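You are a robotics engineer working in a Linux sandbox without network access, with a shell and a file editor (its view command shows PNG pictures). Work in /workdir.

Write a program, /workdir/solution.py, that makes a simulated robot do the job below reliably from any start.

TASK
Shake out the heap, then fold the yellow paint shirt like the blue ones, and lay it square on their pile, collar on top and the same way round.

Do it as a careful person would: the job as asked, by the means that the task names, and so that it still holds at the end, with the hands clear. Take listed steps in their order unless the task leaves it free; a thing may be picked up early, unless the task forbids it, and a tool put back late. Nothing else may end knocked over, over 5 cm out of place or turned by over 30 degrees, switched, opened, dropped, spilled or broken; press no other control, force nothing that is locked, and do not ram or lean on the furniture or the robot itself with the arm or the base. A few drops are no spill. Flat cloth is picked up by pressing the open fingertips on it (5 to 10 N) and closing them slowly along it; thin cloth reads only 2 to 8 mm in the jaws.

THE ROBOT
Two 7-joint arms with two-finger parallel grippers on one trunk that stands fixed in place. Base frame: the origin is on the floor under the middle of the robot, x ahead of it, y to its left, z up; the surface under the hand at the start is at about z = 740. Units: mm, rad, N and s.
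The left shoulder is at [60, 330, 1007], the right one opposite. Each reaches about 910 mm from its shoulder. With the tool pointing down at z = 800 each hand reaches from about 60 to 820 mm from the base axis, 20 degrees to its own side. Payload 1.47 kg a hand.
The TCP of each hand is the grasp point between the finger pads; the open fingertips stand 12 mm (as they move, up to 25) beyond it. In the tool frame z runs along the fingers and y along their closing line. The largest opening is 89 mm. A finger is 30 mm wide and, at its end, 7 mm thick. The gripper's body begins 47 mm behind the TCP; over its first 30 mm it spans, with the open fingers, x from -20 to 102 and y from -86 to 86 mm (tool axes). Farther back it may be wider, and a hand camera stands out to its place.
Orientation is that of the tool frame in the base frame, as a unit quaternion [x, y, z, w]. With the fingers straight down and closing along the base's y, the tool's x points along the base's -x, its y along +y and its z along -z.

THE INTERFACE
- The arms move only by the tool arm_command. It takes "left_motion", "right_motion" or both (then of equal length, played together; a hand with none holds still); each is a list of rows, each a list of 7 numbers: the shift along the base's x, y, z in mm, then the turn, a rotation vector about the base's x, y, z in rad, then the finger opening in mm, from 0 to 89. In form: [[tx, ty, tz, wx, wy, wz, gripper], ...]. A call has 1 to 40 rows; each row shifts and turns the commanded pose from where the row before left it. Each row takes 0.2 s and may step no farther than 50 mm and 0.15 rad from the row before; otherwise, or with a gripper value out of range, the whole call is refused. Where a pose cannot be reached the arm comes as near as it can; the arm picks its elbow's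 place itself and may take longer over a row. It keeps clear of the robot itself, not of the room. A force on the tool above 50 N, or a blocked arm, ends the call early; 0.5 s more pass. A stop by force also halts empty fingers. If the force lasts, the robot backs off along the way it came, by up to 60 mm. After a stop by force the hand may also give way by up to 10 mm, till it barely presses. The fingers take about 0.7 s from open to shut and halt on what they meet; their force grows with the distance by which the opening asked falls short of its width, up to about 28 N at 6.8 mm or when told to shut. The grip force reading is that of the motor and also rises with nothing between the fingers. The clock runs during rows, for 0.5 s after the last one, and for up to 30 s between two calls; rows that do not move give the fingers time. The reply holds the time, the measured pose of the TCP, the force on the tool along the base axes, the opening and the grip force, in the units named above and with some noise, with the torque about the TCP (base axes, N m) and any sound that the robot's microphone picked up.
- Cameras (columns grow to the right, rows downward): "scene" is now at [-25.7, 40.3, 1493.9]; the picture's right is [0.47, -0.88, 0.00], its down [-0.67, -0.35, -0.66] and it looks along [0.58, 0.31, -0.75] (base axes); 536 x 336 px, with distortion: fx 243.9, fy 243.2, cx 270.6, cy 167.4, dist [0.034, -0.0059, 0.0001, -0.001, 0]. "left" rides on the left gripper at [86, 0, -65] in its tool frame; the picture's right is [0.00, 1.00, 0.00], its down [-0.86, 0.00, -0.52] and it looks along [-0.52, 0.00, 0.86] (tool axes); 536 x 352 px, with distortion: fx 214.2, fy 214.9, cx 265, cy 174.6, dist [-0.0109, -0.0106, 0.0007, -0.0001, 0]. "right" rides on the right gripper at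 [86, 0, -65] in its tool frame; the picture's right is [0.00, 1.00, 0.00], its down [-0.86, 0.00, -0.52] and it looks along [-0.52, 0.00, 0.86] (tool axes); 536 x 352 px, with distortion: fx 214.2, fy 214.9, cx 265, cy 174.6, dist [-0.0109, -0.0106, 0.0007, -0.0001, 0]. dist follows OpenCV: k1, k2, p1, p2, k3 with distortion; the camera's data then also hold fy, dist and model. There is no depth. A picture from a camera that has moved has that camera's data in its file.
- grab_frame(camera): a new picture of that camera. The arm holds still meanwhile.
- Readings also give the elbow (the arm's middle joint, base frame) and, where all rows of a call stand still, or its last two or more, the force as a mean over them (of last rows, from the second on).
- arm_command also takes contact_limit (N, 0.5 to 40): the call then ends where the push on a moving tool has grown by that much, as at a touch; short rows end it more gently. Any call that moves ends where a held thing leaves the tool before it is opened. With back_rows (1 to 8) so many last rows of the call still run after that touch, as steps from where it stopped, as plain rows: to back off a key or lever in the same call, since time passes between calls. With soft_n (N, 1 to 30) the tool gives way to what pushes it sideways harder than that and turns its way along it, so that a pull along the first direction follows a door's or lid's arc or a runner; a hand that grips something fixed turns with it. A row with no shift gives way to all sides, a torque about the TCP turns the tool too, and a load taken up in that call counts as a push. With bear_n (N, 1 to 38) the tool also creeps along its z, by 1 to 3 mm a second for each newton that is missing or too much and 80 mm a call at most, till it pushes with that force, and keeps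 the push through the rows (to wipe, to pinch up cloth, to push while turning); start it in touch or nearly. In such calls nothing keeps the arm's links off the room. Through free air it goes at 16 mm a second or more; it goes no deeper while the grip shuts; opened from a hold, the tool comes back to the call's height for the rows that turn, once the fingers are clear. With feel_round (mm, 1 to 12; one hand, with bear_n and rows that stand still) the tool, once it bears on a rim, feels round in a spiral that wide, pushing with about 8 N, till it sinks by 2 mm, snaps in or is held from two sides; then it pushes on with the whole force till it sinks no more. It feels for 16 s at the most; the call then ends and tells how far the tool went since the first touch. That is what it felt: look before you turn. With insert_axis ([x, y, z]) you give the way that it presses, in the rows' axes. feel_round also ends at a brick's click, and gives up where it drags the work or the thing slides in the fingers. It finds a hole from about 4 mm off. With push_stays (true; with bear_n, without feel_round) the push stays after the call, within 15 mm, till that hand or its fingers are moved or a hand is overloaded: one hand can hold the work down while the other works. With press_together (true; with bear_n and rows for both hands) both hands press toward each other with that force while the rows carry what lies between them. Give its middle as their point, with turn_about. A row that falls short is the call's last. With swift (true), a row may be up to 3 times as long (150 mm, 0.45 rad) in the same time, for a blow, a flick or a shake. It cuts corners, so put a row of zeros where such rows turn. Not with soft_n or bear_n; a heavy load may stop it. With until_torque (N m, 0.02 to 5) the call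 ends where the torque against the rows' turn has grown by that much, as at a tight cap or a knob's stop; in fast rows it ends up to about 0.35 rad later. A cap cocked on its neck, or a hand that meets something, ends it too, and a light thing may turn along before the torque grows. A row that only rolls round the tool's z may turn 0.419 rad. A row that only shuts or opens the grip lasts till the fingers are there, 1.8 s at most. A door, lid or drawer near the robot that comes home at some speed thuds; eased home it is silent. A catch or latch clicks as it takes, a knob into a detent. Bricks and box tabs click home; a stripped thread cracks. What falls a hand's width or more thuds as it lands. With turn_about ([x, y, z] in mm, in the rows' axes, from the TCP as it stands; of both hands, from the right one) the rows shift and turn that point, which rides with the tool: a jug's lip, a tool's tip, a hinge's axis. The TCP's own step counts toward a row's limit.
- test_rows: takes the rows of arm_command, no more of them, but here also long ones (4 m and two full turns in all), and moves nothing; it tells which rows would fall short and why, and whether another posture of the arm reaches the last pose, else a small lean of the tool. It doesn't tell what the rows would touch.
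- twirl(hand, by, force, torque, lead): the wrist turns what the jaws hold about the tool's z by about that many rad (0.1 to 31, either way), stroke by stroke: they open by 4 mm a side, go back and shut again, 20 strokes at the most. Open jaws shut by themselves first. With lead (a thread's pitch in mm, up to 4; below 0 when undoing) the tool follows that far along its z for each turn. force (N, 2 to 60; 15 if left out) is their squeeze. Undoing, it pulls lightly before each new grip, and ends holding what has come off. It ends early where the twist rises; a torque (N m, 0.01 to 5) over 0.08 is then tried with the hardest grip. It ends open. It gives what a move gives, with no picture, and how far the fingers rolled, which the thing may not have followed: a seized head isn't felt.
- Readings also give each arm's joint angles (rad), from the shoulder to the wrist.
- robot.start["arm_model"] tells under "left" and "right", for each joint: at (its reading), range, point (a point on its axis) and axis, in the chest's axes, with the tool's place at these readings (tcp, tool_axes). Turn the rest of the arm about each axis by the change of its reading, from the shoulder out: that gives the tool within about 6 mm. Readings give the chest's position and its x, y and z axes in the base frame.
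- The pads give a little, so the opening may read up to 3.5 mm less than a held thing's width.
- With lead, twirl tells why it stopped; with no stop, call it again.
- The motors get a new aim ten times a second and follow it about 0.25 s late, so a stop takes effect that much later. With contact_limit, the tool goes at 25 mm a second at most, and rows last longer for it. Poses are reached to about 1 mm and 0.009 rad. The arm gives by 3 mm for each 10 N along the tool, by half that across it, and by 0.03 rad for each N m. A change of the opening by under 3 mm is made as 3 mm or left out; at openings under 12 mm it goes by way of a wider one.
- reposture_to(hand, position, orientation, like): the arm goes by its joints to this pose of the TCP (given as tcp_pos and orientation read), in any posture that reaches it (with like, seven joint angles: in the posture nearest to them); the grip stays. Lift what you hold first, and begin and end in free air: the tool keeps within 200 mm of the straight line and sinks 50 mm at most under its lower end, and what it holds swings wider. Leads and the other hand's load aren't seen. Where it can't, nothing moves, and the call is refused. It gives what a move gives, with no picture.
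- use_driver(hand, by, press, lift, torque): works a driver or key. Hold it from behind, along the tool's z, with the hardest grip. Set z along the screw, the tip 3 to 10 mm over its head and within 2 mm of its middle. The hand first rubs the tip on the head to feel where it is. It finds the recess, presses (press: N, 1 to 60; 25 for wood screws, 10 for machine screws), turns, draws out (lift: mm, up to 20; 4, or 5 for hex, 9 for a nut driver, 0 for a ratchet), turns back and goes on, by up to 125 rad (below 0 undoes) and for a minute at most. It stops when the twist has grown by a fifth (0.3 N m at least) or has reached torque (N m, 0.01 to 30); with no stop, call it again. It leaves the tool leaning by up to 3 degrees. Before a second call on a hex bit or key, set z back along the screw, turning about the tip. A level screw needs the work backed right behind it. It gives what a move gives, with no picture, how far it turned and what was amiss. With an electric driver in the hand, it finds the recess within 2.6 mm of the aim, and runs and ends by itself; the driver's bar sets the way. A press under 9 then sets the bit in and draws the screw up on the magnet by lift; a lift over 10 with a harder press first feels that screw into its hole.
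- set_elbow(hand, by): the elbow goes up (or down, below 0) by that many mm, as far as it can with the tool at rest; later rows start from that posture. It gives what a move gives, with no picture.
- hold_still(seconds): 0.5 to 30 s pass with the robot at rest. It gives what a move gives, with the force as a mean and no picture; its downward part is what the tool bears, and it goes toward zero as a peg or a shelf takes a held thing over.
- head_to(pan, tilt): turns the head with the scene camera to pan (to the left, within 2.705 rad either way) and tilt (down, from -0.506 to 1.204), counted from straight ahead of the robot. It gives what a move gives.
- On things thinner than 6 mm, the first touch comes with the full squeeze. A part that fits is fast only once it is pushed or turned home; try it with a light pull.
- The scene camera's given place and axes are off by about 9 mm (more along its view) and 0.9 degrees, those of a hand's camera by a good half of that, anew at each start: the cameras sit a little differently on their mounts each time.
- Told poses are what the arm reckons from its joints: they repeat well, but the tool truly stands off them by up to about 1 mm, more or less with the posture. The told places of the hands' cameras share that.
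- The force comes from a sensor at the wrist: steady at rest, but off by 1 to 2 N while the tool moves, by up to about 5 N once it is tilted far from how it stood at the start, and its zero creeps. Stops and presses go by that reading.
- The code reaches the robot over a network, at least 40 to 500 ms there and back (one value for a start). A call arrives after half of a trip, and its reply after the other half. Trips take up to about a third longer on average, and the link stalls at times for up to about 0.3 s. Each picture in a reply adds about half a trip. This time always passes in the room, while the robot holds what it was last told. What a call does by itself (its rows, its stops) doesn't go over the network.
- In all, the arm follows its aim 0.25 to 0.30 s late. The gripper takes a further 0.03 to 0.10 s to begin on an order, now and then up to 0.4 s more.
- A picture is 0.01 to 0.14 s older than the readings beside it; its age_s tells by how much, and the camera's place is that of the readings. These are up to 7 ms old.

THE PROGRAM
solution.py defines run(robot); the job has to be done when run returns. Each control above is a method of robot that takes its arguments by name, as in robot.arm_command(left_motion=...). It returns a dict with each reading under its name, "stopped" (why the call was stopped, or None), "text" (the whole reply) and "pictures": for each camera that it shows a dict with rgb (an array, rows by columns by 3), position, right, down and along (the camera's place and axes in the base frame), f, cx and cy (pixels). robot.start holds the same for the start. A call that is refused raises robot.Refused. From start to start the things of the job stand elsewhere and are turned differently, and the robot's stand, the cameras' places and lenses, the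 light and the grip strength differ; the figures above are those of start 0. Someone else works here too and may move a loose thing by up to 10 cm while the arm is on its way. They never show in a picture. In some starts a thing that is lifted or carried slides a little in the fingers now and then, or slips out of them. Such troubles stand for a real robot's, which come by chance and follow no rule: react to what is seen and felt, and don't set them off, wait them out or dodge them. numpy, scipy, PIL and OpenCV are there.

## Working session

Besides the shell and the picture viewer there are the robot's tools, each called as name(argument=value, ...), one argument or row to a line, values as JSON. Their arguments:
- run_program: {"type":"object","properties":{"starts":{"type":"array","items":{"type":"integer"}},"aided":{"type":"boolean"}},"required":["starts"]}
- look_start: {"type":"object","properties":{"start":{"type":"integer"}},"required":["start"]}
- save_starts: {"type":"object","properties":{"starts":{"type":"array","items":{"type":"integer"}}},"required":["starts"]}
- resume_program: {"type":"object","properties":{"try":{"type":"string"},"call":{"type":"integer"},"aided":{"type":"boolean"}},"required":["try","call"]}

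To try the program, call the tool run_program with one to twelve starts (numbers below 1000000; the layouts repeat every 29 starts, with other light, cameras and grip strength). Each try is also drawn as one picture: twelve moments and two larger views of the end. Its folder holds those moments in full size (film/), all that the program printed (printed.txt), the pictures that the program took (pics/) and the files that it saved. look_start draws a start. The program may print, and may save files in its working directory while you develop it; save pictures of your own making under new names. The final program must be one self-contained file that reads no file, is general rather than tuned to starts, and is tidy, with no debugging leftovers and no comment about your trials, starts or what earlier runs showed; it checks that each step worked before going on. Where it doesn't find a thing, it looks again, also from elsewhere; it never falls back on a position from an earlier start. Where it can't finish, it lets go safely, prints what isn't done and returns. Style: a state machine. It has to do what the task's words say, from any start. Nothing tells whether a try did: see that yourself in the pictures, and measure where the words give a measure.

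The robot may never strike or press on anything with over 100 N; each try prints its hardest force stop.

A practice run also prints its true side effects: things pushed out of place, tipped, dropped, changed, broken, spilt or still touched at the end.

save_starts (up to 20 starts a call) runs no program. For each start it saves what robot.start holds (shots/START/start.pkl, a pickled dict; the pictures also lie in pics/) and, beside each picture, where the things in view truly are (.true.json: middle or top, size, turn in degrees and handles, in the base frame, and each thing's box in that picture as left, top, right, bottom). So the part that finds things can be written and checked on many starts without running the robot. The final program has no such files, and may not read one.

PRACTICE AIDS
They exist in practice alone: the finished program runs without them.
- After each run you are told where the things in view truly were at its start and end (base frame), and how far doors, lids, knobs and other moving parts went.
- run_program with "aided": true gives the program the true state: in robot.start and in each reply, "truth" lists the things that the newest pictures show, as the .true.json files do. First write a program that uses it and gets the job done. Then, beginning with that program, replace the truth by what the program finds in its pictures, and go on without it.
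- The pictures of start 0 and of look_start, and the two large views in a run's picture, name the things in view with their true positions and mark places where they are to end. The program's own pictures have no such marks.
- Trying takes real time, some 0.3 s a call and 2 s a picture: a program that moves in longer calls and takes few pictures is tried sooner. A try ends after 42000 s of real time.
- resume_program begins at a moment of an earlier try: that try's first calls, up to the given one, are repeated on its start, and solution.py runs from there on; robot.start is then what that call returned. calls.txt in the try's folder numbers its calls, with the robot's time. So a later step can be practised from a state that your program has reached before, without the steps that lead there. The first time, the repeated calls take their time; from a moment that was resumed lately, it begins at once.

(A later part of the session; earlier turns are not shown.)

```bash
        scores = np.average(np.exp(-0.5 * (misfit / 13) ** 2), 1, RIM_WEIGHTS) - 0.7 * np.clip((off - 8) / 30, 0, 1).mean(1)
        best = int(np.argmax(scores))
        return Frame(poses[best, :2], wrap(poses[best, 2], rad(90))), float(scores[best]), misfit[best]

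    def nearest_edge(self, xy):
        return self.edge[np.argmin(np.linalg.norm(self.edge - xy, axis=1))]

    def span(self, frame, axis, at, band=12):
        """Where the silhouette begins and ends along one axis of a frame, at a value of the other."""
        uv = frame.local(self.edge)
        values = uv[np.abs(uv[:, 1 - axis] - at) < band, axis]
        return (values.min(), values.max()) if len(values) else (0.0, 0.0)

    def box(self, heading):
        """The silhouette's middle line near a heading: a frame at its lower end, its width and its length."""
        frame = Frame(self.edge.mean(0), heading)
        for _ in range(3):
            v = frame.local(self.edge)[:, 1]
            levels = np.linspace(v.min() + 30, v.max() - 55, 15)
            spans = np.array([self.span(frame, 0, level, 5) for level in levels])
            slope, shift = np.polyfit(levels, spans.mean(1), 1)
            frame = Frame(frame.place(shift, 0), frame.heading - np.arctan(slope))
        start = np.median([self.span(frame, 1, u, 5)[0] for u in range(-50, 51, 10)])
        return Frame(frame.place(0, start), frame.heading), float(np.median(np.ptp(spans, axis=1))), \
            float(frame.local(self.edge)[:, 1].max() - start)


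# ---------------------------------------------------------------- the arms

SHOULDER = {LEFT: np.array([60.0, 330.0, 1007.0]), RIGHT: np.array([60.0, -330.0, 1007.0])}
TIP = 24.0  # the shut fingertips stand this far beyond the TCP
EASY_STRETCH, FULL_STRETCH = 618.0, 628.0  # from the shoulder to the wrist
GAPE = 46.0


class Interrupted(Exception):
    """A step did not go as planned."""


def tool_turn(spin, lean):
    return Rotation.from_rotvec([lean[1], -lean[0], 0]) * Rotation.from_euler("z", spin) * Rotation.from_euler("x", np.pi)


def bearing(hand, xy):
    return heading_of(np.asarray(xy)[:2] - SHOULDER[hand][:2])


def stretch(hand, tip, lean):
    tilt = length(lean)
    along = np.r_[np.sinc(tilt / np.pi) * np.asarray(lean), -np.cos(tilt)]
    wrist = np.asarray(tip) - (247 + TIP) * along - SHOULDER[hand]
    return float(np.hypot(length(wrist - (wrist @ along) * along) - 76, wrist @ along))


def least_lean(hand, tip):
    """The smallest outward lean of the fingers with which the arm reaches a point."""
    leans = [tilt * unit(bearing(hand, tip)) for tilt in rad(np.arange(0, 80, 2))]
    return min(leans, key=lambda lean: max(stretch(hand, tip, lean), EASY_STRETCH))


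class Pose:
    """A hand's fingertip point, the heading of its camera side, the lean of its fingers and their opening."""

    def __init__(self, hand, tip, spin, opening, lean=None):
        self.hand, self.tip, self.spin, self.opening = hand, np.array(tip, float), float(spin), float(opening)
        self.lean = least_lean(hand, self.tip) if lean is None else np.array(lean, float)
        self.turn = tool_turn(self.spin, self.lean)
        self.tcp = self.tip - TIP * self.turn.as_matrix()[:, 2]

    def to(self, xy, height, spin=None, opening=None, lean=None):
        """This hand at another place; the height counts from the table."""
        return Pose(self.hand, [*xy[:2], TABLE + height], self.spin if spin is None else spin,
                    self.opening if opening is None else opening, lean)

    def shifted(self, x=0.0, y=0.0, z=0.0, opening=None):
        tip = self.tip + [x, y, z]
        lean = self.lean if stretch(self.hand, tip, self.lean) < FULL_STRETCH + 6 else None
        return Pose(self.hand, tip, self.spin, self.opening if opening is None else opening, lean)

    def toward(self, other, share):
        mix = lambda a, b: a + (b - a) * share
        return Pose(self.hand, mix(self.tip, other.tip), mix(self.spin, other.spin), other.opening, mix(self.lean, other.lean))

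    def row_to(self, other):
        return np.r_[other.tcp - self.tcp, (other.turn * self.turn.inv()).as_rotvec(), other.opening]


class Grasp:
    """A pinch at a point, with the fold it raises along a heading.

    Where an inward direction is given, the inner finger stays put and the outer one sweeps the cloth's edge up to it.
    """

    def __init__(self, hand, xy, ridge, inward=None, turn=0.0, gape=GAPE, thickness=4.0, cant=0.0):
        self.hand, self.pose = hand, None
        outward = bearing(hand, xy)
        wanted = wrap(ridge, outward - turn / 2, np.pi)
        for share in (0, 0.25, 0.5, 0.75, 1):
            spin = wanted + share * wrap(outward - wanted, 0, np.pi)
            ahead, across = unit(wrap(spin, outward, np.pi)), unit(spin + np.pi / 2)
            self.sweep = np.zeros(2) if inward is None else across * (across @ inward)
            for tilt in rad(np.arange(0, 37, 3)):
                start = xy + min(10, 50 * tilt) * ahead - self.sweep * gape / 2
                tip = [*start, TABLE + thickness + 3 + 15 * np.sin(tilt) + gape / 2 * np.sin(cant)]
                lean = tilt * ahead + cant * self.sweep
                if stretch(hand, tip, lean) <= FULL_STRETCH:
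                    self.pose, self.effort = Pose(hand, tip, spin, gape, lean), tilt + share
                    return


def hands_clear(left, right):
    """Whether two poses keep the grippers apart and the arms uncrossed."""
    apart = left.tip[:2] - right.tip[:2]
    return length(apart) > 240 and -25 < np.degrees(wrap(heading_of(apart), rad(90))) < 200


class Arms:
    """Turns poses into rows, and keeps track of where the hands were sent."""

    def __init__(self, robot):
        self.robot, self.reading, self.pose = robot, robot.start, {}
        for hand, way in ((LEFT, 1), (RIGHT, -1)):
            wrist = way * self.reading[hand + "_joint angles"][6]
            self.measure(hand, bearing(hand, self.reading[hand + "_tcp_pos"]) + wrist, self.reading[hand + "_width"])

    def measure(self, hand, spin_near, opening):
        turn = Rotation.from_quat(self.reading[hand + "_orientation"])
        along = turn.as_matrix()[:, 2]
        lean = along[:2] / np.sinc(np.arccos(np.clip(-along[2], -1, 1)) / np.pi)
        spin = heading_of((Rotation.from_rotvec([-lean[1], lean[0], 0]) * turn).as_matrix()[:, 0])
        tip = np.array(self.reading[hand + "_tcp_pos"]) + TIP * along
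        self.pose[hand] = Pose(hand, tip, wrap(spin, spin_near), min(opening, 89), lean)

    def move(self, *stations, **options):
        """Pass through stations, each a tuple of poses and, last, the longest step in mm on the way there."""
        hands = [hand for hand in HANDS if any(p.hand == hand for *poses, _ in stations for p in poses)]
        path = [{hand: self.pose[hand] for hand in hands}]
        for *poses, step in stations:
            start = path[-1]
            goal = {**start, **{p.hand: p for p in poses}}
            count = 1
            while True:
                part = [{h: start[h].toward(goal[h], k / count) for h in hands} for k in range(count + 1)]
                rows = np.array([a[h].row_to(b[h]) for a, b in zip(part, part[1:]) for h in hands])
                if np.linalg.norm(rows[:, :3], axis=1).max() <= step and \
                        np.linalg.norm(rows[:, 3:6], axis=1).max() <= (0.38 if step > 48 else 0.14):
                    break
                count += 1
            path += part[1:]
        if any(step > 48 for *_, step in stations):
            options["swift"] = True
        for first in range(0, len(path) - 1, 40):
            part = path[first:first + 41]
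            motions = {h + "_motion": [a[h].row_to(b[h]).tolist() for a, b in zip(part, part[1:])] for h in hands}
            self.reading = self.robot.arm_command(**motions, **options)
            stopped = self.reading["stopped"]
            for hand in hands:
                goal = self.pose[hand] = part[-1][hand]
                settled = length(motions[hand + "_motion"][-1][:3]) < 25
                astray = length(goal.tcp - self.reading[hand + "_tcp_pos"]) > 15
                if stopped or settled or astray:
                    self.measure(hand, goal.spin, goal.opening)
            if stopped and "contact_limit" not in options:
                raise Interrupted(stopped)
            if stopped:
                return

    def holds(self, hand):
        return 0.8 < self.reading[hand + "_width"] < 25

    def require_hold(self, *hands):
        if not all(self.holds(hand) for hand in hands):
            raise Interrupted("the cloth is not in the fingers")

    def pinch(self, *grasps):
        """Press the open fingertips on the cloth and close them slowly along it."""
        above = lambda z: [g.pose.shifted(z=z) for g in grasps]
        self.move((*above(100), 110), (*above(22), 80), (*above(0), 24))
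        start = [self.pose[g.hand] for g in grasps]
        stations = [(*start, 48)] * 4
        for share in (0.75, 0.52, 0.32, 0, 0):
            nudge = 0.3 * (len(stations) % 2)
            stations.append((*[p.shifted(*(g.sweep * (p.opening * (1 - share) - 4) / 2 + nudge), opening=p.opening * share)
                               for p, g in zip(start, grasps)], 48))
        self.move(*stations, bear_n=7)
        for g in grasps:
            self.pose[g.hand] = self.pose[g.hand].shifted(z=-3)
        self.require_hold(*[g.hand for g in grasps])

    def letting_go(self):
        """The stations that open the shut hands and lift both clear."""
        shut = [p for p in self.pose.values() if p.opening < 10]
        low = [p for p in self.pose.values() if p.tip[2] < TABLE + 170]
        opened = [p.shifted(opening=30) for p in shut]
        return [(*opened, 48)] * (2 if shut else 0) + [(*[p.shifted(z=40, opening=44) for p in low], 48),
                                                       (*[p.shifted(z=130, opening=44) for p in low], 100)] * bool(low)


# ---------------------------------------------------------------- the job

class Job:
    """A state machine: each state does one step, checks it and returns the next state."""

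    def __init__(self, robot):
        self.robot, self.arms = robot, Arms(robot)
        self.pile = self.front = self.shirt = self.frame = None
        self.lifts = 0

    def run(self):
        state = self.survey
        while state:
            note(state.__name__)  #DEV
            try:
                state = state()
            except Interrupted as reason:
                note("interrupted", reason)  #DEV
                state = self.recover

    # -- looking

    def look(self, xy, height):
        """Let go, park the right hand and take a picture from above a point with the left one."""
        left, right = self.arms.pose[LEFT], self.arms.pose[RIGHT]
        eye = left.to(np.asarray(xy) - [50, 0], height, spin=0, opening=89, lean=[rad(18), 0])
        parked = right.to([390, -170], 270, spin=rad(50), opening=GAPE)
        self.arms.move(*self.arms.letting_go(), (eye, parked, 120), (eye, parked, 120))
        return self.robot.grab_frame(camera=LEFT)["pictures"][LEFT]

    def look_at_shirt(self, xy, height, level=TABLE + 5):
        for dx, dy, dz in ((0, 0, 0), (40, -120, 20), (0, 150, 20)):
            self.picture = self.look(np.asarray(xy) + [dx, dy], height + dz)
            self.shirt = Shirt(self.picture, level)
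            if self.shirt.found:
                return self.shirt
        raise Interrupted("the shirt is not in view")

    def survey(self):
        for xy in ([510, 300], [440, 150], [560, 50]):
            picture = self.look(xy, 500)
            self.front = self.front or find_front_edge(picture)
            self.pile = self.pile or find_pile(picture)
            if self.front and self.pile:
                self.beside_pile = max(self.pile.place(u, v)[1] for u in (-97, 97) for v in (-117, 117))
                note("front", self.front, "pile", self.pile.origin, np.degrees(self.pile.heading), self.beside_pile)  #DEV
                self.shirt = Shirt(picture)
                return self.shake_out if self.shirt.found else self.assess
        print("Not done: the pile or the table's edge was not found.")
        return None

    def assess(self):
        """Look at the shirt on the table and choose how to open it further."""
        shirt = self.look_at_shirt([self.front + 260, self.beside_pile + 280], 500)
        self.frame, score, misfit = shirt.fit_pattern()
        flat = self.lies_flat(misfit)
        note("score %.2f area %.0f print %.0f heading %.0f" % (score, shirt.area, shirt.print_area, np.degrees(self.frame.heading)), shirt=shirt, frame=self.frame)  #DEV
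        if flat and shirt.print_area < 400:
            return self.fold_far_side
        if self.lifts >= 9 or self.arms.reading["clock"] > 150:  #DEV
            print("Not done: the shirt could not be spread flat.")
            return None
        if score > 0.3 and shirt.area > 62000:
            self.grasps = self.choose_side()
            if self.grasps:
                return self.lay_by_side
        self.grasps = self.choose_ends()
        return self.lay_by_ends if self.grasps else self.shake_out

    def lies_flat(self, misfit):
        """Whether the far side, the collar and the hem lie as in the pattern, with the near side folded in."""
        u, v = RIM.T
        good = misfit < 20
        shares = [good[part].mean() for part in ((u > -70) & (v < 5), (u > 100) & (v < 225), (u > 150) & (v >= 225), (u > -60) & (v > 375))]
        near = [-self.shirt.span(self.frame, 0, level)[0] for level in (40, 130, 220, 300, 360)]
        note("shares", np.round(shares, 2), "near", np.round(near))  #DEV
        return min(shares) > 0.65 and 70 < min(near) and max(near) < 122 and abs(self.frame.heading - rad(90)) < rad(30)

    # -- choosing where to take hold

    def on_table(self, xy):
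        return xy[0] > self.front + 5 and (np.abs(self.pile.local(xy)) > [112, 132]).any()

    def choose_side(self):
        """The hem corner and the sleeve of one side, for the right and the left hand."""
        choices = []
        for side in (1, -1):
            hem, tip = (self.frame.place(uv * [side, 1]) for uv in (HEM_CORNER, SLEEVE_TIP))
            hem_seen, tip_seen = self.shirt.nearest_edge(hem), self.shirt.nearest_edge(tip)
            hem_off, tip_off = length(hem_seen - hem), length(tip_seen - tip)
            for corner in self.shirt.corners:
                if length(corner.place - hem) < hem_off + 25:
                    hem_seen = corner.place
                    break
            if hem_off > 120 or tip_off > 50:
                continue
            inward = -side * self.frame.u
            at = {RIGHT: self.point_inside(hem_seen, self.frame.place(HEM_GRIP * [side, 1]) - hem),
                  LEFT: self.point_inside(tip_seen, self.frame.place(SLEEVE_GRIP * [side, 1]) - tip)}
            turn = wrap(rad(80) - self.frame.heading)
            grasps = [Grasp(hand, at[hand], self.frame.heading, inward, turn) for hand in HANDS]
            if all(g.pose and self.on_table(at[g.hand]) for g in grasps) and hands_clear(grasps[0].pose, grasps[1].pose):
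                choices.append((hem_off + 2 * tip_off + 60 * (side < 0), grasps))
        return min(choices, key=lambda c: c[0])[1] if choices else None

    def point_inside(self, edge_point, offset):
        """A point at an offset from the silhouette's edge, moved further in if it has too little cloth round it."""
        depth = cv2.distanceTransform(self.shirt.mask.astype(np.uint8), cv2.DIST_L2, 3) * CELL
        inner = points(depth >= 14)
        return inner[np.argmin(np.linalg.norm(inner - (edge_point + offset), axis=1))]

    def choose_ends(self):
        """The two corners that lie farthest apart, where the hands can take them."""
        choices = []
        for left in self.shirt.corners[:7]:
            for right in self.shirt.corners[:7]:
                apart = left.place - right.place
                if length(apart) < 380:
                    continue
                at = {LEFT: left.inside(22), RIGHT: right.inside(22)}
                turn = wrap(rad(75) - heading_of(apart))
                grasps = [Grasp(hand, at[hand], heading_of(c.inward), turn=turn) for hand, c in zip(HANDS, (left, right))]
                if all(g.pose and self.on_table(at[g.hand]) for g in grasps) and hands_clear(grasps[0].pose, grasps[1].pose):
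                    choices.append((length(apart) - 300 * (left.bluntness + right.bluntness) - 30 * abs(turn), grasps))
        return max(choices, key=lambda c: c[0])[1] if choices else None

    # -- opening the shirt

    def shaking(self, *poses, times=2):
        up, down = (*poses, 120), (*[p.shifted(z=-100) for p in poses], 120)
        return [up] + [down, down, up, up] * times

    def shake_out(self):
        """Lift the shirt by a corner, shake it and draw it out along the table."""
        self.lifts += 1
        corners = [c for c in self.shirt.corners if self.on_table(c.inside(22))]
        grasps = [Grasp(LEFT, c.inside(22), heading_of(c.inward)) for c in corners]
        grasps.append(Grasp(LEFT, points(self.shirt.mask).mean(0), 0, thickness=20))
        self.arms.pinch(next(g for g in grasps if g.pose))
        hand = self.arms.pose[LEFT]
        tail = np.array([self.front + 140, self.beside_pile + 75])
        head = tail + 450 * unit(rad(75))
        high = hand.to(tail + [40, 20], 595, spin=rad(10), lean=[rad(40), 0])
        self.arms.move((hand.shifted(z=120), 120), (high, 120), *self.shaking(high))
        self.arms.require_hold(LEFT)
        self.arms.move((high.to(tail, 480, lean=[rad(25), 0]), 65), (high.to((tail + head) / 2, 245), 65), (high.to(head, 22), 65))
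        return self.assess

    def line_of_hands(self):
        apart = self.arms.pose[LEFT].tip - self.arms.pose[RIGHT].tip
        return wrap(heading_of(apart), rad(90)), length(apart)

    def hold_up(self, pair, span, slack):
        """Lift the cloth with both hands and draw it taut between them; gives the span."""
        self.arms.move((*[p.shifted(z=110) for p in self.arms.pose.values()], 110), (*pair(span), 100), (*pair(span), 100))
        self.arms.require_hold(*HANDS)
        wide = pair(span + slack)
        self.arms.move((*wide, 6), contact_limit=2)
        self.arms.require_hold(*HANDS)
        note("span", self.line_of_hands()[1], scene=True)  #DEV
        return self.line_of_hands()[1] - 8

    def far_limit(self, y):
        """How far ahead the right hand can hold cloth up at this y."""
        return SHOULDER[RIGHT][0] + np.sqrt(800 ** 2 - (y - SHOULDER[RIGHT][1]) ** 2)

    def lay_by_ends(self):
        """Stretch the shirt between two far corners, shake it and draw it down toward the robot."""
        self.lifts += 1
        self.arms.pinch(*self.grasps)
        held, (line, span) = dict(self.arms.pose), self.line_of_hands()

        def pair(xy, height, heading, span):
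            ends = {RIGHT: np.array(xy), LEFT: xy + span * unit(heading)}
            return [held[h].to(ends[h], height, held[h].spin + heading - line) for h in HANDS]

        y = self.beside_pile + 40
        x = min(self.far_limit(y), self.front + 320)
        middle = np.array([x - 50, y]) + 240 * unit(rad(78))
        span = self.hold_up(lambda d: pair(middle - d / 2 * unit(rad(78)), 350, rad(78), d), span - 10, max(40, 540 - span))
        high, end = pair([x, y], 350, rad(78), span), np.array([self.front + 55, y + 15])
        self.arms.move(*self.shaking(*high, times=1), (*pair([x, y], 290, rad(78), span), 60),
                       (*pair(0.4 * np.array([x, y]) + 0.6 * end, 130, rad(78), span), 55), (*pair(end, 18, rad(78), span), 50))
        return self.assess

    def lay_by_side(self):
        """Hang the shirt by one side, lay it down toward the robot and fold the held side in."""
        self.lifts += 1
        self.arms.pinch(*self.grasps)
        held, (_, span) = dict(self.arms.pose), self.line_of_hands()
        goal = Frame([max(self.front + 135, 385), self.beside_pile + 55], rad(88))
        grip = {RIGHT: HEM_GRIP, LEFT: SLEEVE_GRIP}

        def pair(right, left, span, twist=0.0):
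            """Each hand by its u and its height, a span apart."""
            across, up = np.subtract(left, right)
            along = np.sqrt(max(span ** 2 - across ** 2 - up ** 2, 100 ** 2))
            turn = goal.heading - np.arctan2(across, along) - self.frame.heading if right[0] > -50 else goal.heading - self.frame.heading
            return [held[LEFT].to(goal.place(left[0], HEM_GRIP[1] + along), left[1], held[LEFT].spin + turn + twist),
                    held[RIGHT].to(goal.place(right[0], HEM_GRIP[1]), right[1], held[RIGHT].spin + turn)]

        far = min(self.far_limit(goal.origin[1] + 18) - goal.origin[0], 235)
        rise = 310 * np.sin(rad(V["tilt"]))
        twist = rad(V["twist"])
        span = max(span - 10, 285)
        span = self.hold_up(lambda d: pair((far - 20, 520 - rise), (far + 60, 520), d, twist), span, max(30, 350 - span))
        high = pair((far, 515 - rise), (far + 115, 515), span, twist)
        stations = self.shaking(*high, times=V["jiggle"]) + [(*high, 100)]
        stations.append((*pair((far, 470 - rise), (far + 105, 470), span, twist), 50))
        for right, left, share in (((far - 25, 275), (far - 40, 275 + rise * 0.75), 1), ((45, 205), (0, 268), 0.7), ((-55, 118), (-112, 187), 0.3),
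                            ((-113, 42), (-184, 102), 0)):
            stations.append((*pair(right, left, span, twist * share), 55))
        stations += self.flap(lambda right, left: pair(right, left, span - 8), -1, {hand: grip[hand][0] for hand in HANDS}, FOLD_LINE)[1:]
        self.arms.move(*stations)
        return self.assess

    # -- folding

    @staticmethod
    def flap(pair, side, reach, line):
        """Stations that carry a side over a fold line; reach is how far out each hand holds it."""
        stations = []
        for share in (0.2, 0.4, 0.6, 0.8, 1):
            angle = share * np.pi
            at = [(side * (line + (reach[h] - line) * np.cos(angle) + 10 * share),
                   8 + 0.85 * (reach[h] - line) * np.sin(angle) + (10 if h == RIGHT else 15) * share) for h in (RIGHT, LEFT)]
            stations.append((*pair(*at), 42))
        return stations

    def fold_far_side(self):
        frame, shirt = self.frame, self.shirt
        hem = np.array([shirt.span(frame, 0, 22)[1], shirt.span(frame, 1, 110)[0]]) + HEM_GRIP - HEM_CORNER
        grip = {RIGHT: hem, LEFT: frame.local(shirt.nearest_edge(frame.place(SLEEVE_TIP))) + SLEEVE_GRIP - SLEEVE_TIP}
        grasps = [Grasp(hand, frame.place(grip[hand]), frame.heading, -frame.u) for hand in HANDS]
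        if not all(g.pose for g in grasps):
            raise Interrupted("the far side is out of reach")
        self.arms.pinch(*grasps)
        held = dict(self.arms.pose)

        def pair(right, left):
            return [held[h].to(frame.place(u, grip[h][1]), height) for h, (u, height) in ((LEFT, left), (RIGHT, right))]

        self.arms.move(*self.flap(pair, 1, {hand: grip[hand][0] for hand in HANDS}, FOLD_LINE))
        return self.fold_in_half

    def fold_in_half(self):
        shirt = self.look_at_shirt(self.frame.place(0, 210), 380, TABLE + 10)
        frame, width, size = shirt.box(self.frame.heading)
        self.frame = frame
        note("strip %.0f x %.0f" % (width, size), np.round([shirt.span(frame, 0, v) for v in (30, 120, 210, 300, 370)]).tolist(), shirt=shirt)  #DEV
        self.arms.pinch(Grasp(LEFT, frame.place(0, 24), frame.heading + np.pi / 2, frame.v))
        hand, radius = self.arms.pose[LEFT], (size - 45 - 24) / 2
        self.arms.move(*[(hand.to(frame.place(0, 24 + radius * (1 - np.cos(a))), 8 + 0.88 * radius * np.sin(a) + 5 * a), 46)
                         for a in rad(np.arange(15, 181, 15))])
        self.arms.require_hold(LEFT)
        return self.stack

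    def stack(self):
        """Take the folded shirt by its collar end, turn it over and lay it on the pile."""
        shirt = self.look_at_shirt((self.frame.place(0, 310) + self.pile.origin) / 2, 440, TABLE + 18)
        pile = self.pile = find_pile(self.picture) or self.pile
        frame, width, size = shirt.box(self.frame.heading)
        note("parcel %.0f x %.0f" % (width, size), "pile", pile.origin, np.degrees(pile.heading), shirt=shirt)  #DEV
        hang = size - V["depth"]
        turn = wrap(pile.heading + np.pi - frame.heading)
        self.arms.pinch(Grasp(LEFT, frame.place(0, hang), frame.heading + np.pi / 2, -frame.v, turn, gape=V["gape"], thickness=8, cant=rad(V["cant"])))
        hand, top = self.arms.pose[LEFT], PILE_TOP - TABLE
        rising = [(hand.to(frame.place(0, 25 + (hang - 25) * np.cos(a)), 10 + (hang - 5) * np.sin(a)), 46) for a in rad([20, 45, 70, 90])]
        start = -size / 2 + 10
        high = hand.to(pile.place(0, start), top + hang + 35, hand.spin + turn)
        self.arms.move(*rising, (hand.to(frame.place(0, 25), top + hang + 45), 46), (high, 60), (high, 60))
        self.arms.require_hold(LEFT)
        note("over pile", scene=True)  #DEV
        self.arms.move(*[(high.to(pile.place(0, start + (hang - 10) * np.cos(a)), top + 18 + (hang - 22) * np.sin(a)), 35)
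                         for a in rad([88, 70, 50, 25, 0])])
        return self.check

    def check(self):
        shirt = self.look_at_shirt(self.pile.origin, 380, PILE_TOP + 15)
        frame, width, size = shirt.box(self.pile.heading)
        note("stacked %.0f x %.0f" % (width, size), "off", self.pile.local(frame.place(0, size / 2)).round(), "turn %.0f" % np.degrees(frame.heading - self.pile.heading), shirt=shirt, scene=True)  #DEV
        return None

    def recover(self):
        """Set down whatever is still held, over the free table."""
        self.lifts += 1
        held = [self.arms.pose[hand] for hand in HANDS if self.arms.holds(hand) and self.arms.pose[hand].tip[2] > TABLE + 80]
        if len(held) == 1:
            other = self.arms.pose[LEFT if held[0].hand == RIGHT else RIGHT]
            away = other.to([390, -170] if other.hand == RIGHT else [450, self.beside_pile + 520], max(other.tip[2] - TABLE, 270), opening=GAPE)
            end = [self.front + 90, self.beside_pile + 60] if held[0].hand == RIGHT else [self.front + 250, self.beside_pile + 500]
            self.arms.move((away, 100), (held[0].to(end, 25), 55))
        return self.assess


def run(robot):
    import sys; sys.path.insert(0, "/workdir/dev"); import devlog  #DEV
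    robot = devlog.attach(robot, globals())  #DEV
    Job(robot).run()
    devlog.finish()  #DEV
E
cat > dev/devlog.py <<'E'
import json,time,sys,traceback,pickle
import numpy as np, cv2
S={}
def which_start(st):
    for s in range(29):
        d=pickle.load(open(f'/workdir/shots/{s}/start.pkl','rb'))
        if np.linalg.norm(np.subtract(d['left_tcp_pos'],st['left_tcp_pos']))+np.linalg.norm(np.subtract(d['right_tcp_pos'],st['right_tcp_pos']))<4: return s
    return -1
def out(*a):
    with open('detail.txt','a') as f: print(*a,file=f)
def shirt_truth(r):
    for t in r.get('truth') or []:
        if 'yellow' in t['name']: return t
def draw(G,shirt,frame=None,truth=None,crop=(150,850,-230,800)):
    im=shirt.view.rgb[:,:,::-1].copy()
    cv2.drawContours(im,[G['contour'](shirt.mask)],-1,(0,0,255),1)
    if frame is not None: cv2.polylines(im,[np.round(G['to_cell'](frame.place(G['PATTERN']))*8).astype(np.int32)],True,(255,0,0),1,cv2.LINE_AA,3)
    if truth:
        for p in truth['own_corners']+[truth['neck']]: cv2.circle(im,tuple(np.round(G['to_cell'](p[:2])).astype(int).tolist()),2,(255,0,255),-1)
    (c0,r0),(c1,r1)=G['to_cell']([[crop[0],crop[2]],[crop[1],crop[3]]]).astype(int)
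    return im[r0:r1,c0:c1][::-1,::-1].copy()
class Logged:
    def __init__(s,robot): s._r=robot; s.start=robot.start; s.Refused=robot.Refused; s.n=0; s.t0=time.time(); s.truth=shirt_truth(robot.start); s.clock=0
    def __getattr__(s,name):
        f=getattr(s._r,name)
        def call(**kw):
            r=f(**kw); s.n+=1; s.truth=shirt_truth(r) or s.truth
            if 'clock' in r:
                s.clock=r['clock']; who=[h for h in('left','right') if h+'_motion' in kw]
                out(f"[{s.n}] {sys._getframe(2).f_code.co_name} real {time.time()-s.t0:.0f} clock {r['clock']} rows {len(kw[who[0]+'_motion']) if who else 0} {(r['stopped'] or '')[:60]}")
                for h in who: out('     ',h[0],r[h+'_tcp_pos'],'F',r[h+'_wrist_force'],'w',r[h+'_width'],r[h+'_grip_force'],'q',np.round(r[h+'_joint angles'],2).tolist())
                t=s.truth
                if t: out('      own',np.array(t['own_corners']).astype(int).tolist(),'neck',t['neck'],'open',t['lies_open'],'top',t['top_z'])
            return r
        return call
def attach(robot,G):
    r=Logged(robot); S.update(r=r,k=0,seq=[])
    try:
        import importlib,variants; importlib.reload(variants); variants.choose(which_start(robot.start),G['V'],robot)
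    except ImportError: pass
    out('V',G['V'])
    def note(*a,shirt=None,frame=None,scene=False):
        if shirt is not None:
            S['k']+=1; cv2.imwrite(f"top_{S['k']:02d}.png",draw(G,shirt,frame,r.truth))
            pickle.dump(r.truth,open(f"truth_{S['k']:02d}.pkl",'wb'))
        if scene and G['V'].get('scene',1): cv2.imwrite(f"scene_{r.n:03d}.png",r.grab_frame(camera='scene')['pictures']['scene']['rgb'][:,:,::-1])
        out('##',f"<{S['k']}>" if shirt is not None else '',*a)
        if len(a)==1 and ' ' not in a[0] and a[0]!='assess': S['seq'].append(a[0])
    G['note']=note
    return r
def finish(): print(' '.join(S['seq']))
E
cat > dev/pertest.py <<'E'
import sys,glob,json,time; sys.path[:0]=['/workdir/dev','/workdir']
import numpy as np
from geo import load_pic
import solution as S
for s in [0,1,2,3,4,6,7,9,11,13,17,24]:
    d=f'/workdir/runs/006_start{s}'; T=json.load(open(d+'/log.json'))[0]['truth']
    th=[]
    for c in('scene','left','right'): th+=json.load(open(f'/workdir/shots/{s}/pics/000_{c}.true.json'))['things']
    P=max([t for t in th if 'folded' in t['name']],key=lambda t:t['centre'][2]); c=[t for t in th if 'yellow' in t['name']][0]['centre']; x0=250+round((c[0]-525)/50)*50
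    o=[]
    for f in sorted(glob.glob(d+'/pics/*left.png'))[1:4]:
        p=load_pic(f); t=time.time(); e=S.find_front_edge(p); pl=S.find_pile(p); t=time.time()-t
        o.append((e and e-x0, pl and (np.round(pl.origin-P['centre'][:2]).tolist(), round(np.degrees(pl.heading)-90-P['yaw']))))
    sh=S.Shirt(p); t=time.time(); fr,sc,m=sh.fit_pattern()
    print(s,o,'%.2f %.2fs'%(sc,time.time()-t))
E
python3 dev/pertest.py
```

```text
Traceback (most recent call last):
  File "/workdir/dev/pertest.py", line 12, in <module>
    p=load_pic(f); t=time.time(); e=S.find_front_edge(p); pl=S.find_pile(p); t=time.time()-t
                                                             ~~~~~~~~~~~^^^
  File "/workdir/solution.py", line 163, in find_pile
    hull = filled(cv2.convexHull(contour(blue)))
  File "/workdir/solution.py", line 89, in filled
    return cv2.fillPoly(np.zeros(GRID_X.shape, np.uint8), [cells]) > 0
           ~~~~~~~~~~~~^^^^^^^^^^^^^^^^^^^^^^^^^^^^^^^^^^^^^^^^^^^
cv2.error: OpenCV(4.12.0) :-1: error: (-5:Bad argument) in function 'fillPoly'
> Overload resolution failed:
>  - fillPoly() missing required argument 'color' (pos 3)
>  - fillPoly() missing required argument 'color' (pos 3)
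```

```bash
cd /workdir && wc -l solution.py dev/*.py
```

```text
  761 solution.py
   20 dev/a.py
   51 dev/devlog.py
  173 dev/exp3.py
   49 dev/fit.py
   15 dev/fittest.py
   23 dev/geo.py
   56 dev/kin.py
  149 dev/lib.py
   12 dev/mont.py
   15 dev/pertest.py
   10 dev/tops.py
   69 dev/vis.py
 1403 total
```

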